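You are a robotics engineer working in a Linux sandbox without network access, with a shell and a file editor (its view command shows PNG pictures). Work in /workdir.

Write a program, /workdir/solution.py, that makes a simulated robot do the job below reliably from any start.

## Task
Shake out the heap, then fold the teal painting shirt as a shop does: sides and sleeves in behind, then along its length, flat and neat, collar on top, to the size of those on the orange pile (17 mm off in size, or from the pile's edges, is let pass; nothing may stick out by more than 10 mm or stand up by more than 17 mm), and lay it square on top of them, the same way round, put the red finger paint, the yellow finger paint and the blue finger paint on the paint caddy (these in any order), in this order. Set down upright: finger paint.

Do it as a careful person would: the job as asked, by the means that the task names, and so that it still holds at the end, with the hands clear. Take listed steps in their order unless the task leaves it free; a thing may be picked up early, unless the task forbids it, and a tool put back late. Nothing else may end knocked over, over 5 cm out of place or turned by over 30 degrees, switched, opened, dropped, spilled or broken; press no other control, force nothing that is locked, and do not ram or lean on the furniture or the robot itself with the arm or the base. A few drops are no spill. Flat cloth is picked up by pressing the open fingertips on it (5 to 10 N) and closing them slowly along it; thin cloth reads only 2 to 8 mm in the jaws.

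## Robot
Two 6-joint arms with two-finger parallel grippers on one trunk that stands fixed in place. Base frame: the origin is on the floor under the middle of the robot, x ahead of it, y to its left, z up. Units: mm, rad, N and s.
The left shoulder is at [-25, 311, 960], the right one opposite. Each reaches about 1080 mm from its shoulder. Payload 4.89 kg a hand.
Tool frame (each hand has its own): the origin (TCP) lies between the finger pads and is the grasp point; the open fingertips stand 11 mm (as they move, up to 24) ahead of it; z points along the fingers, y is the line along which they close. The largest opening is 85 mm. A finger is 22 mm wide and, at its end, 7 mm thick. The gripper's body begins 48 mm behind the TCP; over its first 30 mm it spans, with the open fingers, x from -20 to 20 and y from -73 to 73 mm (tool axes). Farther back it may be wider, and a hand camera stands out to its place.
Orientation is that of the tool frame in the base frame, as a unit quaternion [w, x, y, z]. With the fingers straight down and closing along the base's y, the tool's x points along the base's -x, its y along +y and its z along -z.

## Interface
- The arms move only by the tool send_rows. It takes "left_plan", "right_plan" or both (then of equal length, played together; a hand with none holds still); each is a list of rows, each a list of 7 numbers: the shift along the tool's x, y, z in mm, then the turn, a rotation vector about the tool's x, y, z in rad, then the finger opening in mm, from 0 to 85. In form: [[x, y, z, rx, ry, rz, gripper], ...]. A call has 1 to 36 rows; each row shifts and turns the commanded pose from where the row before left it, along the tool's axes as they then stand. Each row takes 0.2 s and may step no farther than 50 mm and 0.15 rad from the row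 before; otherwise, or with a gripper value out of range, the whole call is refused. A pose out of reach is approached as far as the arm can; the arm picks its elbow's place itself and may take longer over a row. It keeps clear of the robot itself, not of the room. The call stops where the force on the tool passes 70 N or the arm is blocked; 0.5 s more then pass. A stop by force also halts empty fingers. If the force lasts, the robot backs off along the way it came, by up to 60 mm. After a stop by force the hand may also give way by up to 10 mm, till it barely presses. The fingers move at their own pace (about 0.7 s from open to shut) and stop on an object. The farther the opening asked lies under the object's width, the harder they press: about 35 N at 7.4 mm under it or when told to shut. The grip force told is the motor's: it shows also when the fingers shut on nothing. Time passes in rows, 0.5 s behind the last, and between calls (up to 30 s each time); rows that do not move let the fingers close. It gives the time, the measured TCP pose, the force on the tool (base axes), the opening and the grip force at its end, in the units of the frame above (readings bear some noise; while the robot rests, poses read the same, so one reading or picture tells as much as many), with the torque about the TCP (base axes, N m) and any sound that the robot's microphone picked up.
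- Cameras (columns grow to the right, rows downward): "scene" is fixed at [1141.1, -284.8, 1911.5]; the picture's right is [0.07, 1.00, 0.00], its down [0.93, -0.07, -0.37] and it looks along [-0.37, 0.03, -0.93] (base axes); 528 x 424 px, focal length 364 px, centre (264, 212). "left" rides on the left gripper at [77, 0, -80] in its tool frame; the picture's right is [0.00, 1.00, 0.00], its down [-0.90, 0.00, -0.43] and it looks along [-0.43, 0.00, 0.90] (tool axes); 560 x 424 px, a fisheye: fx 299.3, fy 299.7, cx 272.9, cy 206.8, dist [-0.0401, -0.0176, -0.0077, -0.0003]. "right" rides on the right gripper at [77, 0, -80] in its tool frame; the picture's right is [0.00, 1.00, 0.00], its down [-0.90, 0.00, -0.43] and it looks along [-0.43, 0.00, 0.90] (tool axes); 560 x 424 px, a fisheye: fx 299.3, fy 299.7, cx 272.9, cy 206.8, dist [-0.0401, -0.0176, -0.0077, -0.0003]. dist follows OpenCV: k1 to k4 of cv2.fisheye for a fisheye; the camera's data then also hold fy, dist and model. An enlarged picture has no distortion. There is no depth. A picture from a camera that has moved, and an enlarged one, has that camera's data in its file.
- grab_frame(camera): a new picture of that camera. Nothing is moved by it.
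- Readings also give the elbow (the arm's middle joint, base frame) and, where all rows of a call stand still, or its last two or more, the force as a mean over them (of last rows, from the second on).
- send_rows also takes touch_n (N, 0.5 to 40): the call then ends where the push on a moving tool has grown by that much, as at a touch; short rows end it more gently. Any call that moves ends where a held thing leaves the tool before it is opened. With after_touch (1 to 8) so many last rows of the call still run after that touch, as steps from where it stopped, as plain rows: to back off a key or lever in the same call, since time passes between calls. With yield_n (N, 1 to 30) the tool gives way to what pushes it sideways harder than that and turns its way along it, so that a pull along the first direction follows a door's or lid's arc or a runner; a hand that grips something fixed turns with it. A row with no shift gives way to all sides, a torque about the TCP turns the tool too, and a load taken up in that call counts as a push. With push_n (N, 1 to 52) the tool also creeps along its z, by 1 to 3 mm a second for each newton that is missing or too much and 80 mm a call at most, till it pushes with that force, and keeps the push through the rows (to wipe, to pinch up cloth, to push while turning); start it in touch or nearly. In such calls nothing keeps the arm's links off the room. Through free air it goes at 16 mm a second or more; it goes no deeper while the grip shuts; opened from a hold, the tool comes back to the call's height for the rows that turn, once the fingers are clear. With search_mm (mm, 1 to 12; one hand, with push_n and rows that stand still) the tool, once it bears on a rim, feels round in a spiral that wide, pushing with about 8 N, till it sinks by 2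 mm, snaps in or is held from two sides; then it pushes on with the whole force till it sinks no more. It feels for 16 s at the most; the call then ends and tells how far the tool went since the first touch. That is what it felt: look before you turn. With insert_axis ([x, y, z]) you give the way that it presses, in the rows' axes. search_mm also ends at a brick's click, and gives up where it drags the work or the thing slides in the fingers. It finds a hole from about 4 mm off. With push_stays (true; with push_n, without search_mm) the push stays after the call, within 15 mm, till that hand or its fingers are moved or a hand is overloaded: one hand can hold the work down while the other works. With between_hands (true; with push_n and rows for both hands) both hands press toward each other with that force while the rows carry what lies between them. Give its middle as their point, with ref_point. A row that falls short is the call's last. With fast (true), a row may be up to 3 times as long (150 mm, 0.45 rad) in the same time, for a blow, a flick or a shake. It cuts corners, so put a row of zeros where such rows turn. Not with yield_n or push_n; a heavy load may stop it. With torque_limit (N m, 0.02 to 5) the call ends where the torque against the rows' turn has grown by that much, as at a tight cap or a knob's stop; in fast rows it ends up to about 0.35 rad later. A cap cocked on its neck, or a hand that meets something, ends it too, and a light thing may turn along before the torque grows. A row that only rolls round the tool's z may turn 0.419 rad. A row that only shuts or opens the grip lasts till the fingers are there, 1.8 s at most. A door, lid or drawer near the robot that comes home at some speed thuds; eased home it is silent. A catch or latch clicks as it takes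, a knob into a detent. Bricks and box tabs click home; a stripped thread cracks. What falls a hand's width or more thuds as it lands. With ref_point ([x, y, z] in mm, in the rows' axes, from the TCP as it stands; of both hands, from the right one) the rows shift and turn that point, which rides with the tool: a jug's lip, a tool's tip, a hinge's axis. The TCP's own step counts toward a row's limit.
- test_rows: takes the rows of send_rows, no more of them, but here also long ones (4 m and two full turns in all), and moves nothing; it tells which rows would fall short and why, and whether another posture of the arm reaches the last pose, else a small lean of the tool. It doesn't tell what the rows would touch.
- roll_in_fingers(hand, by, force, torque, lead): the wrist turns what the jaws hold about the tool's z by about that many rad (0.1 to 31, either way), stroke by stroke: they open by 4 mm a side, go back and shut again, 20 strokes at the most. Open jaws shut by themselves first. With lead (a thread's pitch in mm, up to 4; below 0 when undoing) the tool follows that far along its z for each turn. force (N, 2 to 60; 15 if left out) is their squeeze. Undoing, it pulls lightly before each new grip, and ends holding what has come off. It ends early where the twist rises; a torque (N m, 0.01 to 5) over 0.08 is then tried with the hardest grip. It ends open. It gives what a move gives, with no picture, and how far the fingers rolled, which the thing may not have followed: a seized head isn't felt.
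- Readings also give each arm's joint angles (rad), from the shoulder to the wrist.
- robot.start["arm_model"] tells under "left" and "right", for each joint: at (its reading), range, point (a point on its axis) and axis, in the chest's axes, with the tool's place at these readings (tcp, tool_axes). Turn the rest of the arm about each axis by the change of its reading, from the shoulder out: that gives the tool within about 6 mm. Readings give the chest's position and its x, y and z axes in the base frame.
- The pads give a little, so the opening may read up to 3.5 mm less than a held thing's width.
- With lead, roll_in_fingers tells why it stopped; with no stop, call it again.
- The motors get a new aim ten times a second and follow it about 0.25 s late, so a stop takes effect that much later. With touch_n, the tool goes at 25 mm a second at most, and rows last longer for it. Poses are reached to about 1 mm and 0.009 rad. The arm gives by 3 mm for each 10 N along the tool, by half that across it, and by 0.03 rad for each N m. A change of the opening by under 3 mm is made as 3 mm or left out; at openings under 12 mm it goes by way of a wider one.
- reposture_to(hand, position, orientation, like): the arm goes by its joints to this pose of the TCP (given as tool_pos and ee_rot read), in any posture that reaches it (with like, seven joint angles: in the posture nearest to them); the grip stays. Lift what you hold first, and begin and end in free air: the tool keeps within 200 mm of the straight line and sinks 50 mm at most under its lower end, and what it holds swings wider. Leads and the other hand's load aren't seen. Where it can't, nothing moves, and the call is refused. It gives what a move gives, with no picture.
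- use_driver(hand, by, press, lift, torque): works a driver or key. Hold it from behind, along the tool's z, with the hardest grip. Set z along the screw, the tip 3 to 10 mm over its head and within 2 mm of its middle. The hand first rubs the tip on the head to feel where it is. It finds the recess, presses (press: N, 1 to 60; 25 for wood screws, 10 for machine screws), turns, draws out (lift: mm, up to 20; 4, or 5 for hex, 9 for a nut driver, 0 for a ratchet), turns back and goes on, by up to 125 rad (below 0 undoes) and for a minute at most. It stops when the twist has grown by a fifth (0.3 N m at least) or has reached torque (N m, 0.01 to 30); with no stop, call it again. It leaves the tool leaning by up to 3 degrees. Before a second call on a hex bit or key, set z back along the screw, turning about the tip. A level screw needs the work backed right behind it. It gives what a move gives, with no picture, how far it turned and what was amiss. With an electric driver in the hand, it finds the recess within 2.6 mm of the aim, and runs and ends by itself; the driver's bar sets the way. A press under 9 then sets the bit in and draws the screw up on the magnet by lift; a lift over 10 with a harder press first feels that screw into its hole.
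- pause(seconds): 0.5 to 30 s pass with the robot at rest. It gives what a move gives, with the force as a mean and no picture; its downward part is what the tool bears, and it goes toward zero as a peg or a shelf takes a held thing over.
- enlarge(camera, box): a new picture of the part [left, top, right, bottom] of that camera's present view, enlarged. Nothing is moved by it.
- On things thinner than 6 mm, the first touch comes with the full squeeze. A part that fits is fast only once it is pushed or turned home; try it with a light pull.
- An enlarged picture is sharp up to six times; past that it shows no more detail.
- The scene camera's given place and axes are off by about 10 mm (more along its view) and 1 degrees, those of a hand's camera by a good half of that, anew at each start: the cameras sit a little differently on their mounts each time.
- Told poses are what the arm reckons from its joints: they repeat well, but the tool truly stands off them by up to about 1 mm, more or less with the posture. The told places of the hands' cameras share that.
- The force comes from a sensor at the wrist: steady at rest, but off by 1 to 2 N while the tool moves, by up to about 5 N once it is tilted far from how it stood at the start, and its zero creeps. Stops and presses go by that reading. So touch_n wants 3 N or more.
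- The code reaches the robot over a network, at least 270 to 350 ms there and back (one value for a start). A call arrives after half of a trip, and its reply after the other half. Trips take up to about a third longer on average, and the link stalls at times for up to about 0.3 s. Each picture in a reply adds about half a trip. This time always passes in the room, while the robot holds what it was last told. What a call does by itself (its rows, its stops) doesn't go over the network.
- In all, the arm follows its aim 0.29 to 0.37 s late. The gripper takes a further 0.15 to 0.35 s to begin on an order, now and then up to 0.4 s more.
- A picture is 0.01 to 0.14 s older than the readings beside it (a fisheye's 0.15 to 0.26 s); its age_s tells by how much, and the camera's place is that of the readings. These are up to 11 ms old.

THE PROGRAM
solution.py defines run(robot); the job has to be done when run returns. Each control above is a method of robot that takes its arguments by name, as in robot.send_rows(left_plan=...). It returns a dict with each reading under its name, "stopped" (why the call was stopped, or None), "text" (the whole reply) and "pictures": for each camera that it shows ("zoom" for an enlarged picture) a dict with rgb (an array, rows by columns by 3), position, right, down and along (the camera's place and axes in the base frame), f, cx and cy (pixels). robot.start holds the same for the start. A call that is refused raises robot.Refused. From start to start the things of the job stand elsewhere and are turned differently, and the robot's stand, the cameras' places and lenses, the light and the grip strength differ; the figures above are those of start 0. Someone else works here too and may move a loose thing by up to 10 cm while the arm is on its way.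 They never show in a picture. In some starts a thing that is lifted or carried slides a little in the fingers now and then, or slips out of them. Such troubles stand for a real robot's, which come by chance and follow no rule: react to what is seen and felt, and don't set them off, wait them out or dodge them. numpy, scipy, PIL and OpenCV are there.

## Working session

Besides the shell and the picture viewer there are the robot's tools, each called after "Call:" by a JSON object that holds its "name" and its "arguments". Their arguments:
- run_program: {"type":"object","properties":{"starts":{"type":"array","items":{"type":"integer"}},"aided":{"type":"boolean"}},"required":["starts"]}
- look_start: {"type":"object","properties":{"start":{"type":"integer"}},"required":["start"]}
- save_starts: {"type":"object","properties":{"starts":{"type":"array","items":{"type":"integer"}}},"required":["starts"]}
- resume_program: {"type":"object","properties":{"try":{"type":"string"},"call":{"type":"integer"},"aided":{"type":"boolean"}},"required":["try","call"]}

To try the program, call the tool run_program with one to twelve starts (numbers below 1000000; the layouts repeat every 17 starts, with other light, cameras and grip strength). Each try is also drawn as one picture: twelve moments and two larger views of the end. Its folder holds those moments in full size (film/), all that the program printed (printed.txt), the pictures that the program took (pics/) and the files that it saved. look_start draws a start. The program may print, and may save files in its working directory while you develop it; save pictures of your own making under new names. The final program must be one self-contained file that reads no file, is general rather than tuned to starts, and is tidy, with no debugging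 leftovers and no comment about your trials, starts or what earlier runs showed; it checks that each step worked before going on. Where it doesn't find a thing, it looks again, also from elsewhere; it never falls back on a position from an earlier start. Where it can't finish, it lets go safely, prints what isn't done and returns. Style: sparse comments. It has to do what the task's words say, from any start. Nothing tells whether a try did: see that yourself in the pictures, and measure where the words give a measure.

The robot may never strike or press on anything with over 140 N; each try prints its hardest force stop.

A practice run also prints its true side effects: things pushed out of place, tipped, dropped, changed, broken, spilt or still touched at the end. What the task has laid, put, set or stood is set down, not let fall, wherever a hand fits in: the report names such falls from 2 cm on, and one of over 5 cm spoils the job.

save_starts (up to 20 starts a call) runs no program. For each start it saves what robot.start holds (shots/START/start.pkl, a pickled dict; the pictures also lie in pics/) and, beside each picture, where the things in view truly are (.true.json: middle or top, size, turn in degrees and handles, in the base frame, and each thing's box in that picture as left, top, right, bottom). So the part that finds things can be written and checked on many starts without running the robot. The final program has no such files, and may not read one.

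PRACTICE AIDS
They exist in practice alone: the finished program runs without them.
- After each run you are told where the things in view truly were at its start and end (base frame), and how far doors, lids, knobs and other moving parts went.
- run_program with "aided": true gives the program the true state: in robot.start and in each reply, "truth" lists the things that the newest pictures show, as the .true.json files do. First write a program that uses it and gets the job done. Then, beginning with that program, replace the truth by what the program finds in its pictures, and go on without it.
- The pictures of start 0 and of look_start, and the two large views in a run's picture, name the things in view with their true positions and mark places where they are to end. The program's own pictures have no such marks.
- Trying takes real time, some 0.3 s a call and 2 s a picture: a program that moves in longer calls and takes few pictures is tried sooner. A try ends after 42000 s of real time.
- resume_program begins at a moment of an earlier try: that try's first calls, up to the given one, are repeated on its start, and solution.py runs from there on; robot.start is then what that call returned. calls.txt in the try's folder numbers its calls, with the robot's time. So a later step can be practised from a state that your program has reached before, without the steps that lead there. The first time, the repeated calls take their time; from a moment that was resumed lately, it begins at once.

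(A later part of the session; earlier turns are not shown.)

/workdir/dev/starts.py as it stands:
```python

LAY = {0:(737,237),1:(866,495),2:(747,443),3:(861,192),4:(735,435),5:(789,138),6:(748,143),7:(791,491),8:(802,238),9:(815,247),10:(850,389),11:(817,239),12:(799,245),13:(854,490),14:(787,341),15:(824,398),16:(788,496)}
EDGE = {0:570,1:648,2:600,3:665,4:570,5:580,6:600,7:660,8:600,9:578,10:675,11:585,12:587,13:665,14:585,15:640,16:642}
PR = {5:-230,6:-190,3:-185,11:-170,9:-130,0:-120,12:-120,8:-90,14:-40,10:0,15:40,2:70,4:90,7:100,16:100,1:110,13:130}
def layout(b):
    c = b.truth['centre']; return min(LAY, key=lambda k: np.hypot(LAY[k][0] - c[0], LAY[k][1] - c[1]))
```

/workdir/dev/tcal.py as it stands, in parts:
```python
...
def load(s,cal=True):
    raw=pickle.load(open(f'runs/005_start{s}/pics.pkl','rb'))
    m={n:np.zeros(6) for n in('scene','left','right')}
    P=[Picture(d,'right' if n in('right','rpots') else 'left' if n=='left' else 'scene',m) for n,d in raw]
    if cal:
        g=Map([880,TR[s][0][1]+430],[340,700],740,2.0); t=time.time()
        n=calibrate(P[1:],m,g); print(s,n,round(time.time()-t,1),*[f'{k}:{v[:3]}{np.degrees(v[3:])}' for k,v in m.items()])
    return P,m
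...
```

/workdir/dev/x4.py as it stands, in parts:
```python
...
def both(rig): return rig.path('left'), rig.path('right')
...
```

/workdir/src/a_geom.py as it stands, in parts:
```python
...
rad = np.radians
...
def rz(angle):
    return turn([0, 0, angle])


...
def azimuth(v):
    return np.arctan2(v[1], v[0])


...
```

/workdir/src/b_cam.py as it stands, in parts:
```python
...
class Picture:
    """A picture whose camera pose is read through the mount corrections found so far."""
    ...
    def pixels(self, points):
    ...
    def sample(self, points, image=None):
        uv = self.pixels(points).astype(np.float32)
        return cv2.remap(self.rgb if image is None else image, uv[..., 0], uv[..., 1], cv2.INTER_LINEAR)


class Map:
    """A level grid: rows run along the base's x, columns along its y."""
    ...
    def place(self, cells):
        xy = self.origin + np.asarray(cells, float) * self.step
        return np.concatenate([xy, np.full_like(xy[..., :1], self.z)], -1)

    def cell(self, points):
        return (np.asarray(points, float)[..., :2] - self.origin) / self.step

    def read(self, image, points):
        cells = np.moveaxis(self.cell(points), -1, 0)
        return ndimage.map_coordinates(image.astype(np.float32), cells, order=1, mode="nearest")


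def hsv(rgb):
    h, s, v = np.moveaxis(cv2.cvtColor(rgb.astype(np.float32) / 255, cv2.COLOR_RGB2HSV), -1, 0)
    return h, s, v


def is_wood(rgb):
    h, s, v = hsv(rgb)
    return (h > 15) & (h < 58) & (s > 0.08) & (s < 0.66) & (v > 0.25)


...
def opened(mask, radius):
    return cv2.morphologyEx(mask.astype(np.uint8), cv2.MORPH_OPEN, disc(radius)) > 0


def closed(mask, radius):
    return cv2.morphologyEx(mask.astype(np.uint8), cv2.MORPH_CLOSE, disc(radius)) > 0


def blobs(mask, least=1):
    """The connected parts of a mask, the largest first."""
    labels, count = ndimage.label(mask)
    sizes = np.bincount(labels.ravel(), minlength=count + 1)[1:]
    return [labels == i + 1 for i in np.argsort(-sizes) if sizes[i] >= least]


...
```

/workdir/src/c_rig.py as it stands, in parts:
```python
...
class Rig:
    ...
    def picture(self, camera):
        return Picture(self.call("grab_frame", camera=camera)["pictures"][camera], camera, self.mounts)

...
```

View /tmp/m.png

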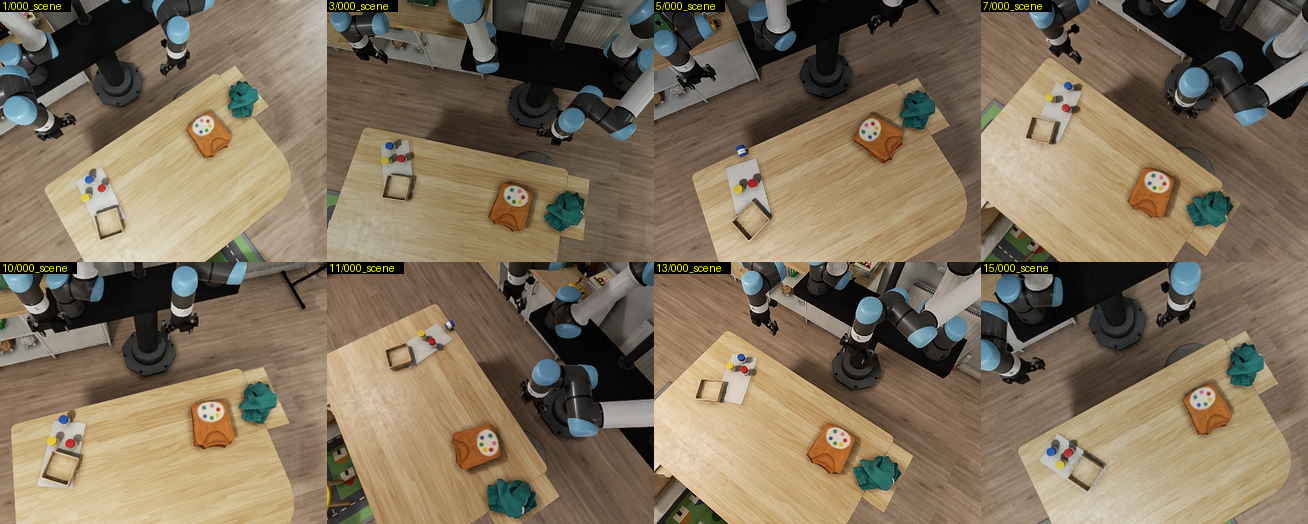

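```bash
cd /workdir && cat > src/d_find.py <<'EOF'
# ---------------------------------------------------------------- finding things

TABLE = 740.0
PILE_TOP = TABLE + 42
PRINT_DOTS = {175: (-82, -28), 335: (-90, 12), 0: (-66, 39), 48: (-38, 30), 125: (-28, 0), 222: (-39, -31)}


def hue_gap(h, hue):
    return np.abs((h - hue + 180) % 360 - 180)


def middle(mask):
    return np.argwhere(mask).mean(0)


def hull(mask):
    filled = np.zeros(mask.shape, np.uint8)
    cv2.fillConvexPoly(filled, cv2.convexHull(np.argwhere(mask)[:, ::-1].astype(np.int32)), 1)
    return filled > 0


def is_teal(rgb):
    h, s, v = hsv(rgb)
    return (hue_gap(h, 174) < 26) & (s > 0.3) & (v > 0.05)


def is_orange(rgb):
    h, s, v = hsv(rgb)
    return (hue_gap(h, 22) < 16) & (s > 0.62) & (v > 0.15)


def is_pale(rgb):
    _, s, v = hsv(rgb)
    return (s < 0.25) & (v > 0.45)


def shirt_mask(picture, grid):
    """The teal shirt with its print, or None."""
    rgb = picture.sample(grid.points)
    parts = blobs(opened(is_teal(rgb), 2 / grid.step), 3000 / grid.step ** 2)
    if not parts:
        return None
    inner = hull(parts[0]) & ~is_wood(rgb) & ~is_orange(rgb) | hull(parts[0]) & is_pale(rgb)
    return ndimage.binary_fill_holes(blobs(parts[0] | opened(inner & (hsv(rgb)[2] > 0.5), 5 / grid.step))[0])


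def find_edge(picture, y):
    """The x of the table's near edge, over the stretch of y given."""
    grid = Map([640, np.mean(y)], [160, np.ptp(y) / 2], TABLE, 1.0)
    rgb = np.median(picture.sample(grid.points).astype(float), axis=1)
    tone = ndimage.gaussian_filter1d(rgb[:, 0] + rgb[:, 1] - rgb[:, 2], 2.5, order=1)
    return grid.origin[0] + np.argmax(tone[5:-5]) + 5


def find_orange(picture):
    grid = Map([880, 0], [260, 560], PILE_TOP - 8, 3.0)
    rgb = picture.sample(grid.points)
    for part in blobs(opened(is_orange(rgb), 2), 1500):
        if (hull(part) & is_pale(rgb)).sum() > 200:
            return grid.place(np.argwhere(hull(part)))
    return None


def find_print(picture, near, z):
    """The middle and heading of the folded shirt whose print lies near a place, or None."""
    grid = Map(near, 170, z, 1.0)
    rgb = picture.sample(grid.points)
    for part in blobs(opened(is_pale(rgb), 2), 3000):
        oval = hull(part)
        white = np.median(rgb[part], axis=0)
        h, s, _ = hsv(np.clip(rgb * (220 / white), 0, 255))
        seen, model = [], []
        for dot in blobs(opened(oval & (s > 0.3), 4), 150):
            tone = np.degrees(np.angle(np.exp(1j * rad(h[dot])).mean()))
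            hue = min(PRINT_DOTS, key=lambda k: hue_gap(tone, k))
            if dot.sum() < 800 and hue_gap(tone, hue) < 20:
                seen.append(complex(*grid.place(middle(dot))[:2]))
                model.append(complex(*PRINT_DOTS[hue]))
        if len(seen) >= 4:
            seen, model = np.array(seen), np.array(model)
            angle = np.angle(np.sum((seen - seen.mean()) * np.conj(model - model.mean())))
            shifts = seen - model * np.exp(1j * angle)
            if np.abs(shifts - shifts.mean()).max() < 9:
                return np.array([shifts.mean().real, shifts.mean().imag, z]), angle
    return None


def outline(mask, grid):
    line = max(cv2.findContours(mask.astype(np.uint8), cv2.RETR_EXTERNAL, cv2.CHAIN_APPROX_NONE)[0], key=len)
    return grid.place(line[:, 0, ::-1])
EOF
cat > /tmp/t.py <<'EOF'
import pickle,json,glob
for f in 'a_geom','b_cam','d_find': exec(open(f'src/{f}.py').read())
exec(open('dev/starts.py').read())
np.set_printoptions(precision=1,suppress=True)
M0={n:np.zeros(6) for n in('scene','left','right')}
for s in range(17):
    p=Picture(pickle.load(open(f'shots/{s}/start.pkl','rb'))['pictures']['scene'],'scene',M0)
    T=[t for t in json.load(open(f'shots/{s}/pics/000_scene.true.json'))['things'] if 'teal' in t['name']][0]
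    o=find_orange(p); c=o.mean(0); pr=o[:,1].min()
    g=Map([820,350],[260,360],760,2.); m=shirt_mask(p,g); hc=g.place(middle(m))
    print(s,EDGE[s],round(find_edge(p,[pr-380,pr-40])),PR[s],round(pr),c[:2],hc[:2]-T['centre'][:2],np.array(T['own_corners'][2])-T['centre'],find_print(p,c,PILE_TOP) is not None)
PT={17:(891,-37,-90),20:(901,-95,-97),22:(837,-130,-61),24:(901,204,-76),28:(837,-50,-105),30:(883,233,-85),31:(886,71,-104)}
ALL=pickle.load(open('dev/mounts005.pkl','rb'))
for s,(x,y,a) in PT.items():
    raw=pickle.load(open(f'runs/005_start{s}/pics.pkl','rb')); out=[]
    for i in (2,6,8,10):
        n,d=raw[i]; p=Picture(d,n if n=='left' else 'scene',ALL[s]); f=find_print(p,[x,y],PILE_TOP)
        out.append(None if f is None else np.r_[f[0][:2]-[x,y],np.degrees(f[1])-a-90])
    print(s,*out,round(find_edge(Picture(raw[1][1],'scene',ALL[s]),[y-480,y-150])))
EOF
python3 /tmp/t.py
```

```text
0 570 567 -120 -128 [884.1 -29.9] [-19.1  12.3] [  46. -100.  -31.] True
1 648 642 110 103 [939.3 193.4] [2.  2.1] [ 48. -99. -31.] True
2 600 594 70 55 [921.6 148.5] [ -3.9 -19. ] [  38. -103.  -31.] True
3 665 664 -185 -191 [920.3 -83.3] [23.7  9.6] [ 53. -97. -31.] True
4 570 568 90 91 [905.7 182.6] [-20.8  -5.3] [  48. -100.  -31.] True
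5 580 578 -230 -245 [ 826.6 -123.4] [-9.7  7.9] [  39. -103.  -31.] True
6 600 598 -190 -203 [ 915.5 -104. ] [10.5  8. ] [  45. -101.  -31.] True
7 660 656 100 100 [909.2 204.1] [ 8.2 -7. ] [ 56. -95. -31.] True
8 600 598 -90 -101 [878.8  13.4] [ 9.2 26.5] [  37. -103.  -31.] True
9 578 573 -130 -134 [889.3 -15.3] [-23.1   1.4] [ 53. -98. -31.] True
10 675 670 0 -14 [931.9  88. ] [ 23.1 -35.6] [ 51. -98. -31.] True
11 585 591 -170 -170 [841.4 -59.4] [ 11.5 -16.1] [ 58. -94. -31.] True
12 587 584 -120 -137 [859.8 -39.2] [-6.4  9.2] [ 48. -99. -31.] True
13 665 664 130 133 [905.2 225.5] [ 24.7 -16.9] [  43. -102.  -31.] True
14 585 580 -40 -41 [878.1  64.9] [-11.8  -1.4] [ 52. -98. -31.] True
15 640 636 40 34 [932.7 126.5] [-1.7 22.4] [  45. -100.  -31.] True
16 642 641 100 106 [933.7 214.2] [ -5.3 -17.3] [  45. -101.  -31.] True
17 [-0.2 -1.4 -0.3] [-6.8  3.  -0.6] [-4.7  2.8 -0.2] [-4.3  7.4  0.2] 590
20 [ 1.2 -1.9 -1. ] [-3.6  3.  -1.7] [-1.5  4.  -0.7] [-0.6  7.9 -0.4] 642
22 [ 1.5  0.6 -0.7] [-4.4  4.7 -0.1] [-3.1  4.4 -0.2] [-1.9  8.2  0.5] 593
24 [-0.6 -0.9 -0.6] None [-3.4  2.4 -0.4] [-3.4  7.2  0.3] 640
28 [ 0.1 -1.4 -0.2] [-4.6  2.5 -0.7] [-2.8  3.  -0. ] [-1.8  6.9  0.4] 590
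30 [ 0.4 -0.7 -0.3] None [-1.9  3.7  0.3] [-2.3  7.1  0.7] 642
31 [ 1.2 -2.5 -1. ] [-4.7  2.1 -1.4] [-2.8  2.2 -1. ] [-2.6  5.  -1.1] 593
```

```bash
cd /workdir
cat > /tmp/t.py <<'EOF'
import pickle,json,glob,re
for f in 'a_geom','b_cam','d_find': exec(open(f'src/{f}.py').read())
np.set_printoptions(precision=1,suppress=True)
PT={17:(891,-37,-90),20:(901,-95,-97),22:(837,-130,-61),24:(901,204,-76),28:(837,-50,-105),30:(883,233,-85),31:(886,71,-104)}
ALL=pickle.load(open('dev/mounts005.pkl','rb')); ims=[]
for z in (778,774,770):
  E=[]
  for s,(x,y,a) in PT.items():
    raw=pickle.load(open(f'runs/005_start{s}/pics.pkl','rb')); out=[]
    for i in (2,8,10):
        n,d=raw[i]; p=Picture(d,n if n=='left' else 'scene',ALL[s]); f=find_print(p,[x,y],z)
        out.append(np.r_[(rz(-rad(a+90))@(f[0]-[x,y,0]))[:2],np.degrees(f[1])-a-90])
    E.append(out)
  print(z,*np.mean(E,0),'sd',*np.std(E,0))
for s in list(PT)[:6]:
    raw=pickle.load(open(f'runs/005_start{s}/pics.pkl','rb'))
    T=[t for t in json.load(open(f'shots/{s%17}/pics/000_scene.true.json'))['things'] if 'teal' in t['name']][0]
    g=Map(T['centre'],170,742,1.); col=[]; both=np.ones(g.shape,bool)
    for i in (3,8,6,10):
        n,d=raw[i]; p=Picture(d,n if n=='left' else 'scene',ALL[s]); im=p.sample(g.points).copy(); both&=closed(is_teal(im),2)|(im.sum(-1)==0)
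        if i in(3,8): col.append(im)
    col.append(np.repeat(both[...,None]*np.uint8(255),3,2))
    for im in col: cv2.circle(im,tuple(g.cell(T['own_corners'][2])[::-1].astype(int).tolist()),4,(255,0,0),1)
    ims.append(np.vstack(col))
cv2.imwrite('/tmp/m.png',cv2.resize(np.hstack(ims),None,fx=.7,fy=.7,interpolation=cv2.INTER_AREA)[...,::-1])
EOF
python3 /tmp/t.py
```

```text
778 [ 0.6 -0.  -0.6] [-1.   1.7 -0.3] [-0.7  3.5  0.1] sd [0.7 0.4 0.3] [0.8 0.8 0.4] [1.  0.8 0.6]
774 [ 0.5  1.2 -0.6] [ 0.6  0.2 -0.3] [ 0.7 -0.1  0. ] sd [0.8 0.8 0.3] [0.6 0.6 0.4] [0.6 0.6 0.6]
770 [ 0.5  2.4 -0.6] [ 2.2 -1.4 -0.3] [ 2.1 -3.6  0. ] sd [1.1 1.4 0.4] [0.9 0.9 0.4] [1.6 0.5 0.6]
```

View /tmp/m.png

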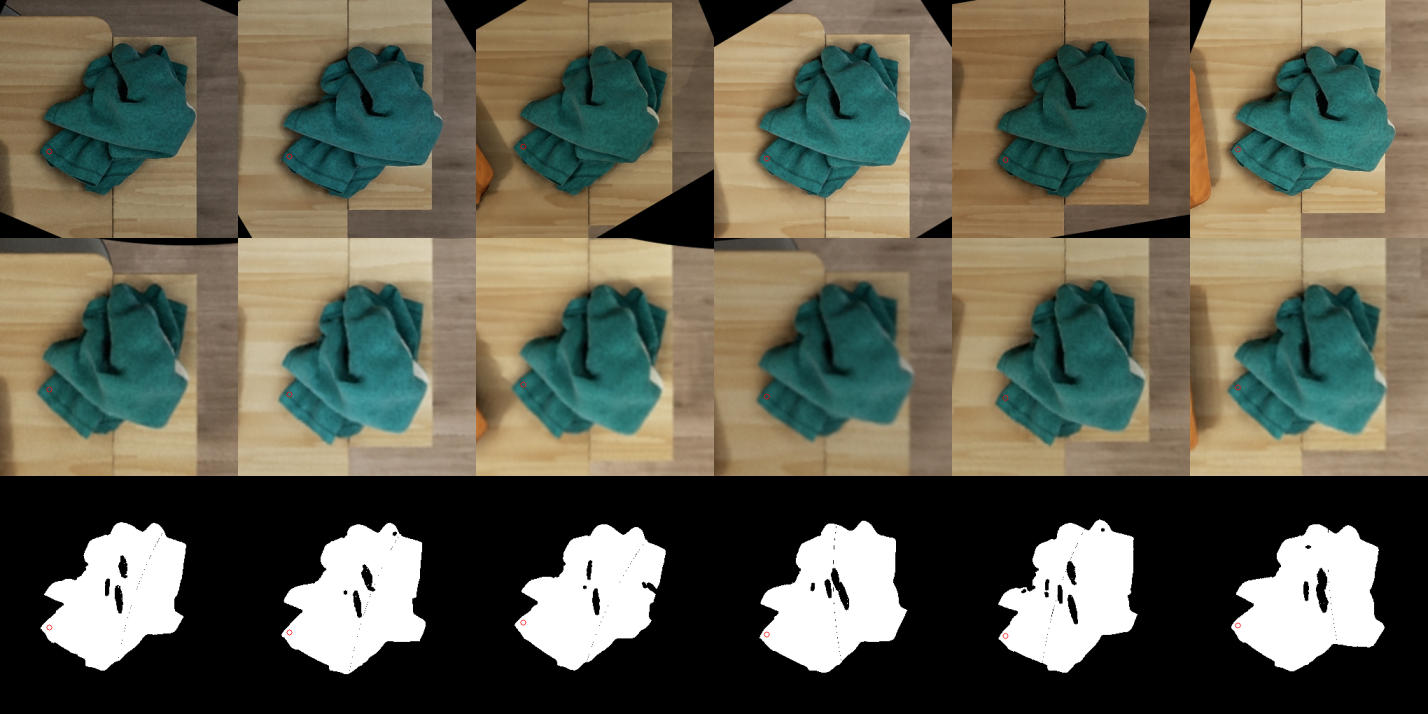

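```bash
cd /workdir && sed -i 's/PILE_TOP = TABLE + 42/PILE_TOP = TABLE + 34/' src/d_find.py && cat > /tmp/t.py <<'EOF'
import pickle,json,glob,re
for f in 'a_geom','b_cam','d_find': exec(open(f'src/{f}.py').read())
np.set_printoptions(precision=0,suppress=True)
M0={n:np.zeros(6) for n in('scene','left','right')}; ims=[]
for s in (0,1,2,9,12,14):
    P=pickle.load(open(f'runs/009_start{s}/pics.pkl','rb')); col=[]
    for n,cam,d,oc,m in P[:3]:
        p,R=m['left']
        if n!='near': print(s,n,round(np.degrees(azimuth(-R[:,0]))),'tip3',(oc[3]-p)@R*[-1,1,-1],'hem0',(oc[0]-p)@R*[-1,1,-1],'hem1',(oc[1]-p)@R*[-1,1,-1])
        if n in('hangL2','near'):
            pic=Picture(d,cam,M0); im=pic.rgb.copy()
            for k,c in ((3,(255,0,0)),(0,(255,255,0))): cv2.circle(im,tuple(pic.pixels(oc[k]).astype(int).tolist()),4,c,1)
            col.append(im[:,100:460])
    ims.append(np.vstack(col))
cv2.imwrite('/tmp/m.png',cv2.resize(np.hstack(ims),None,fx=.66,fy=.66,interpolation=cv2.INTER_AREA)[...,::-1])
EOF
python3 /tmp/t.py; cat dev/e3.py | head -42
```

```text
0 hangL 24 tip3 [  49.  -18. -471.] hem0 [ -15.   36. -490.] hem1 [  36.  -35. -333.]
0 hangL2 -59 tip3 [  61.  -10. -472.] hem0 [ -10.   31. -493.] hem1 [  43.  -28. -335.]
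1 hangL 26 tip3 [ -17.  -53. -478.] hem0 [  15.    6. -505.] hem1 [ -11.  -52. -343.]
1 hangL2 19 tip3 [   7.  -41. -481.] hem0 [  31.   23. -505.] hem1 [   8.  -45. -345.]
2 hangL 20 tip3 [ -40.  -17. -486.] hem0 [  47.   26. -522.] hem1 [ -35.  -25. -366.]
2 hangL2 53 tip3 [ -44.  -16. -486.] hem0 [  46.   17. -523.] hem1 [ -39.  -24. -366.]
9 hangL 28 tip3 [ -56.  -10. -485.] hem0 [  -1.   -7. -521.] hem1 [ -58.  -17. -354.]
9 hangL2 76 tip3 [ -36.  -11. -487.] hem0 [  19.    5. -521.] hem1 [ -42.  -21. -357.]
12 hangL 26 tip3 [ -74.  -19. -485.] hem0 [ -17.  -14. -526.] hem1 [ -65.  -26. -361.]
12 hangL2 75 tip3 [ -46.  -16. -489.] hem0 [  13.    0. -527.] hem1 [ -44.  -27. -365.]
14 hangL 28 tip3 [ -46.  -24. -482.] hem0 [   7.    4. -516.] hem1 [ -49.  -26. -351.]
14 hangL2 52 tip3 [ -30.  -21. -485.] hem0 [  16.   17. -517.] hem1 [ -36.  -27. -354.]

def run(robot):
    b = Bot(robot); t = b.truth; L = layout(b); c = np.array(t['centre']); tip = np.array(t['own_corners'][2])
    d = unit((c - tip)[:2]); az = np.arctan2(d[1], d[0]) - np.pi / 2
    var = L % 3
    op, inn, da = [(36, 10, 0), (40, 14, -.6), (30, 12, -.3)][var]
    p = tip[:2] + inn * unit(rz(da)[:2, :2] @ d); az += da
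    log('layout', L, 'var', var)
    Rr = frame([0, 1, 0], [1, 0, 0])
    b.go(left=([p[0], p[1], 850], pose(az), op))
    b.call('reposture_to', hand='right', position=[500, -450, 1000], orientation=R_quat(Rr), like=list(joints('right', [500, -450, 1000], Rr)[0]))
    b.go(left=([p[0], p[1], 772], None))
    b.go(left=([p[0], p[1], 752], None), step=4, touch_n=4)
    q, R = b.pos('left'), b.R('left')
    b.play({'left': [(q, R, g) for g in (op * .6, op * .3, 0)]}, push_n=6)
    b.go(left=([p[0] - 30, p[1], 1050], pose(az, .3)))
    H = np.array([500., 0, 1300])
    b.go(left=(H + [80, 200, 0], pose(az, .3)), smooth=True)
    b.go(left=(H, pose(az)), smooth=True, hold=5)
    b.shot('right')
    oc = np.array(b.truth['own_corners']); v = oc[3] - oc[0]; turn = (-np.pi / 2 - np.arctan2(v[1], v[0]) + np.pi) % (2 * np.pi) - np.pi
    log('turn', turn)
    b.go(left=(H, pose(az + turn)), smooth=True, hold=5, turn=.14)
    b.shot('right'); b.shot('right')
    oc = np.array(b.truth['own_corners']); g = oc[3] + [0, 12, 12]
    b.go(right=(g - [0, 70, 0], Rr, 70))
    oc = np.array(b.truth['own_corners']); g = oc[3] + [0, 12, 12]
    b.shot('right')
    b.go(right=(g, Rr, 70), step=25)
    b.go(right=(None, None, 0))
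    yl = PR[L] - 30; x0 = EDGE[L] - 60
    b.go(left=([x0, yl, 1100], pose(-.9, .7)), right=([x0, yl - 400, 1100], rx(-1.2) @ Rr), smooth=True, hold=3)
    b.shot('scene'); b.shot('right')
    b.go(left=([x0, yl, 850], pose(-.9, .7)), right=([x0, yl - 410, 850], rx(-1.2) @ Rr), smooth=True)
    x1 = min(60 + np.sqrt(1030**2 - (420 - yl)**2), x0 + 400)
    b.go(left=([x1, yl, 770], pose(-.6, .7)), right=([x1, yl - 410, 770], ry(-.5) @ rx(-1.4) @ Rr), smooth=True)
    b.go(left=(None, None, 40), right=(None, None, 40))
    b.go(left=([600, yl + 200, 1000], None), right=([600, yl - 450, 1000], None))
    b.zoom(box_of(robot.start['pictures']['scene'], [x1 - 130, yl - 205, 740], 330))
    b.call('pause', seconds=2); b.call('pause', seconds=2)
```

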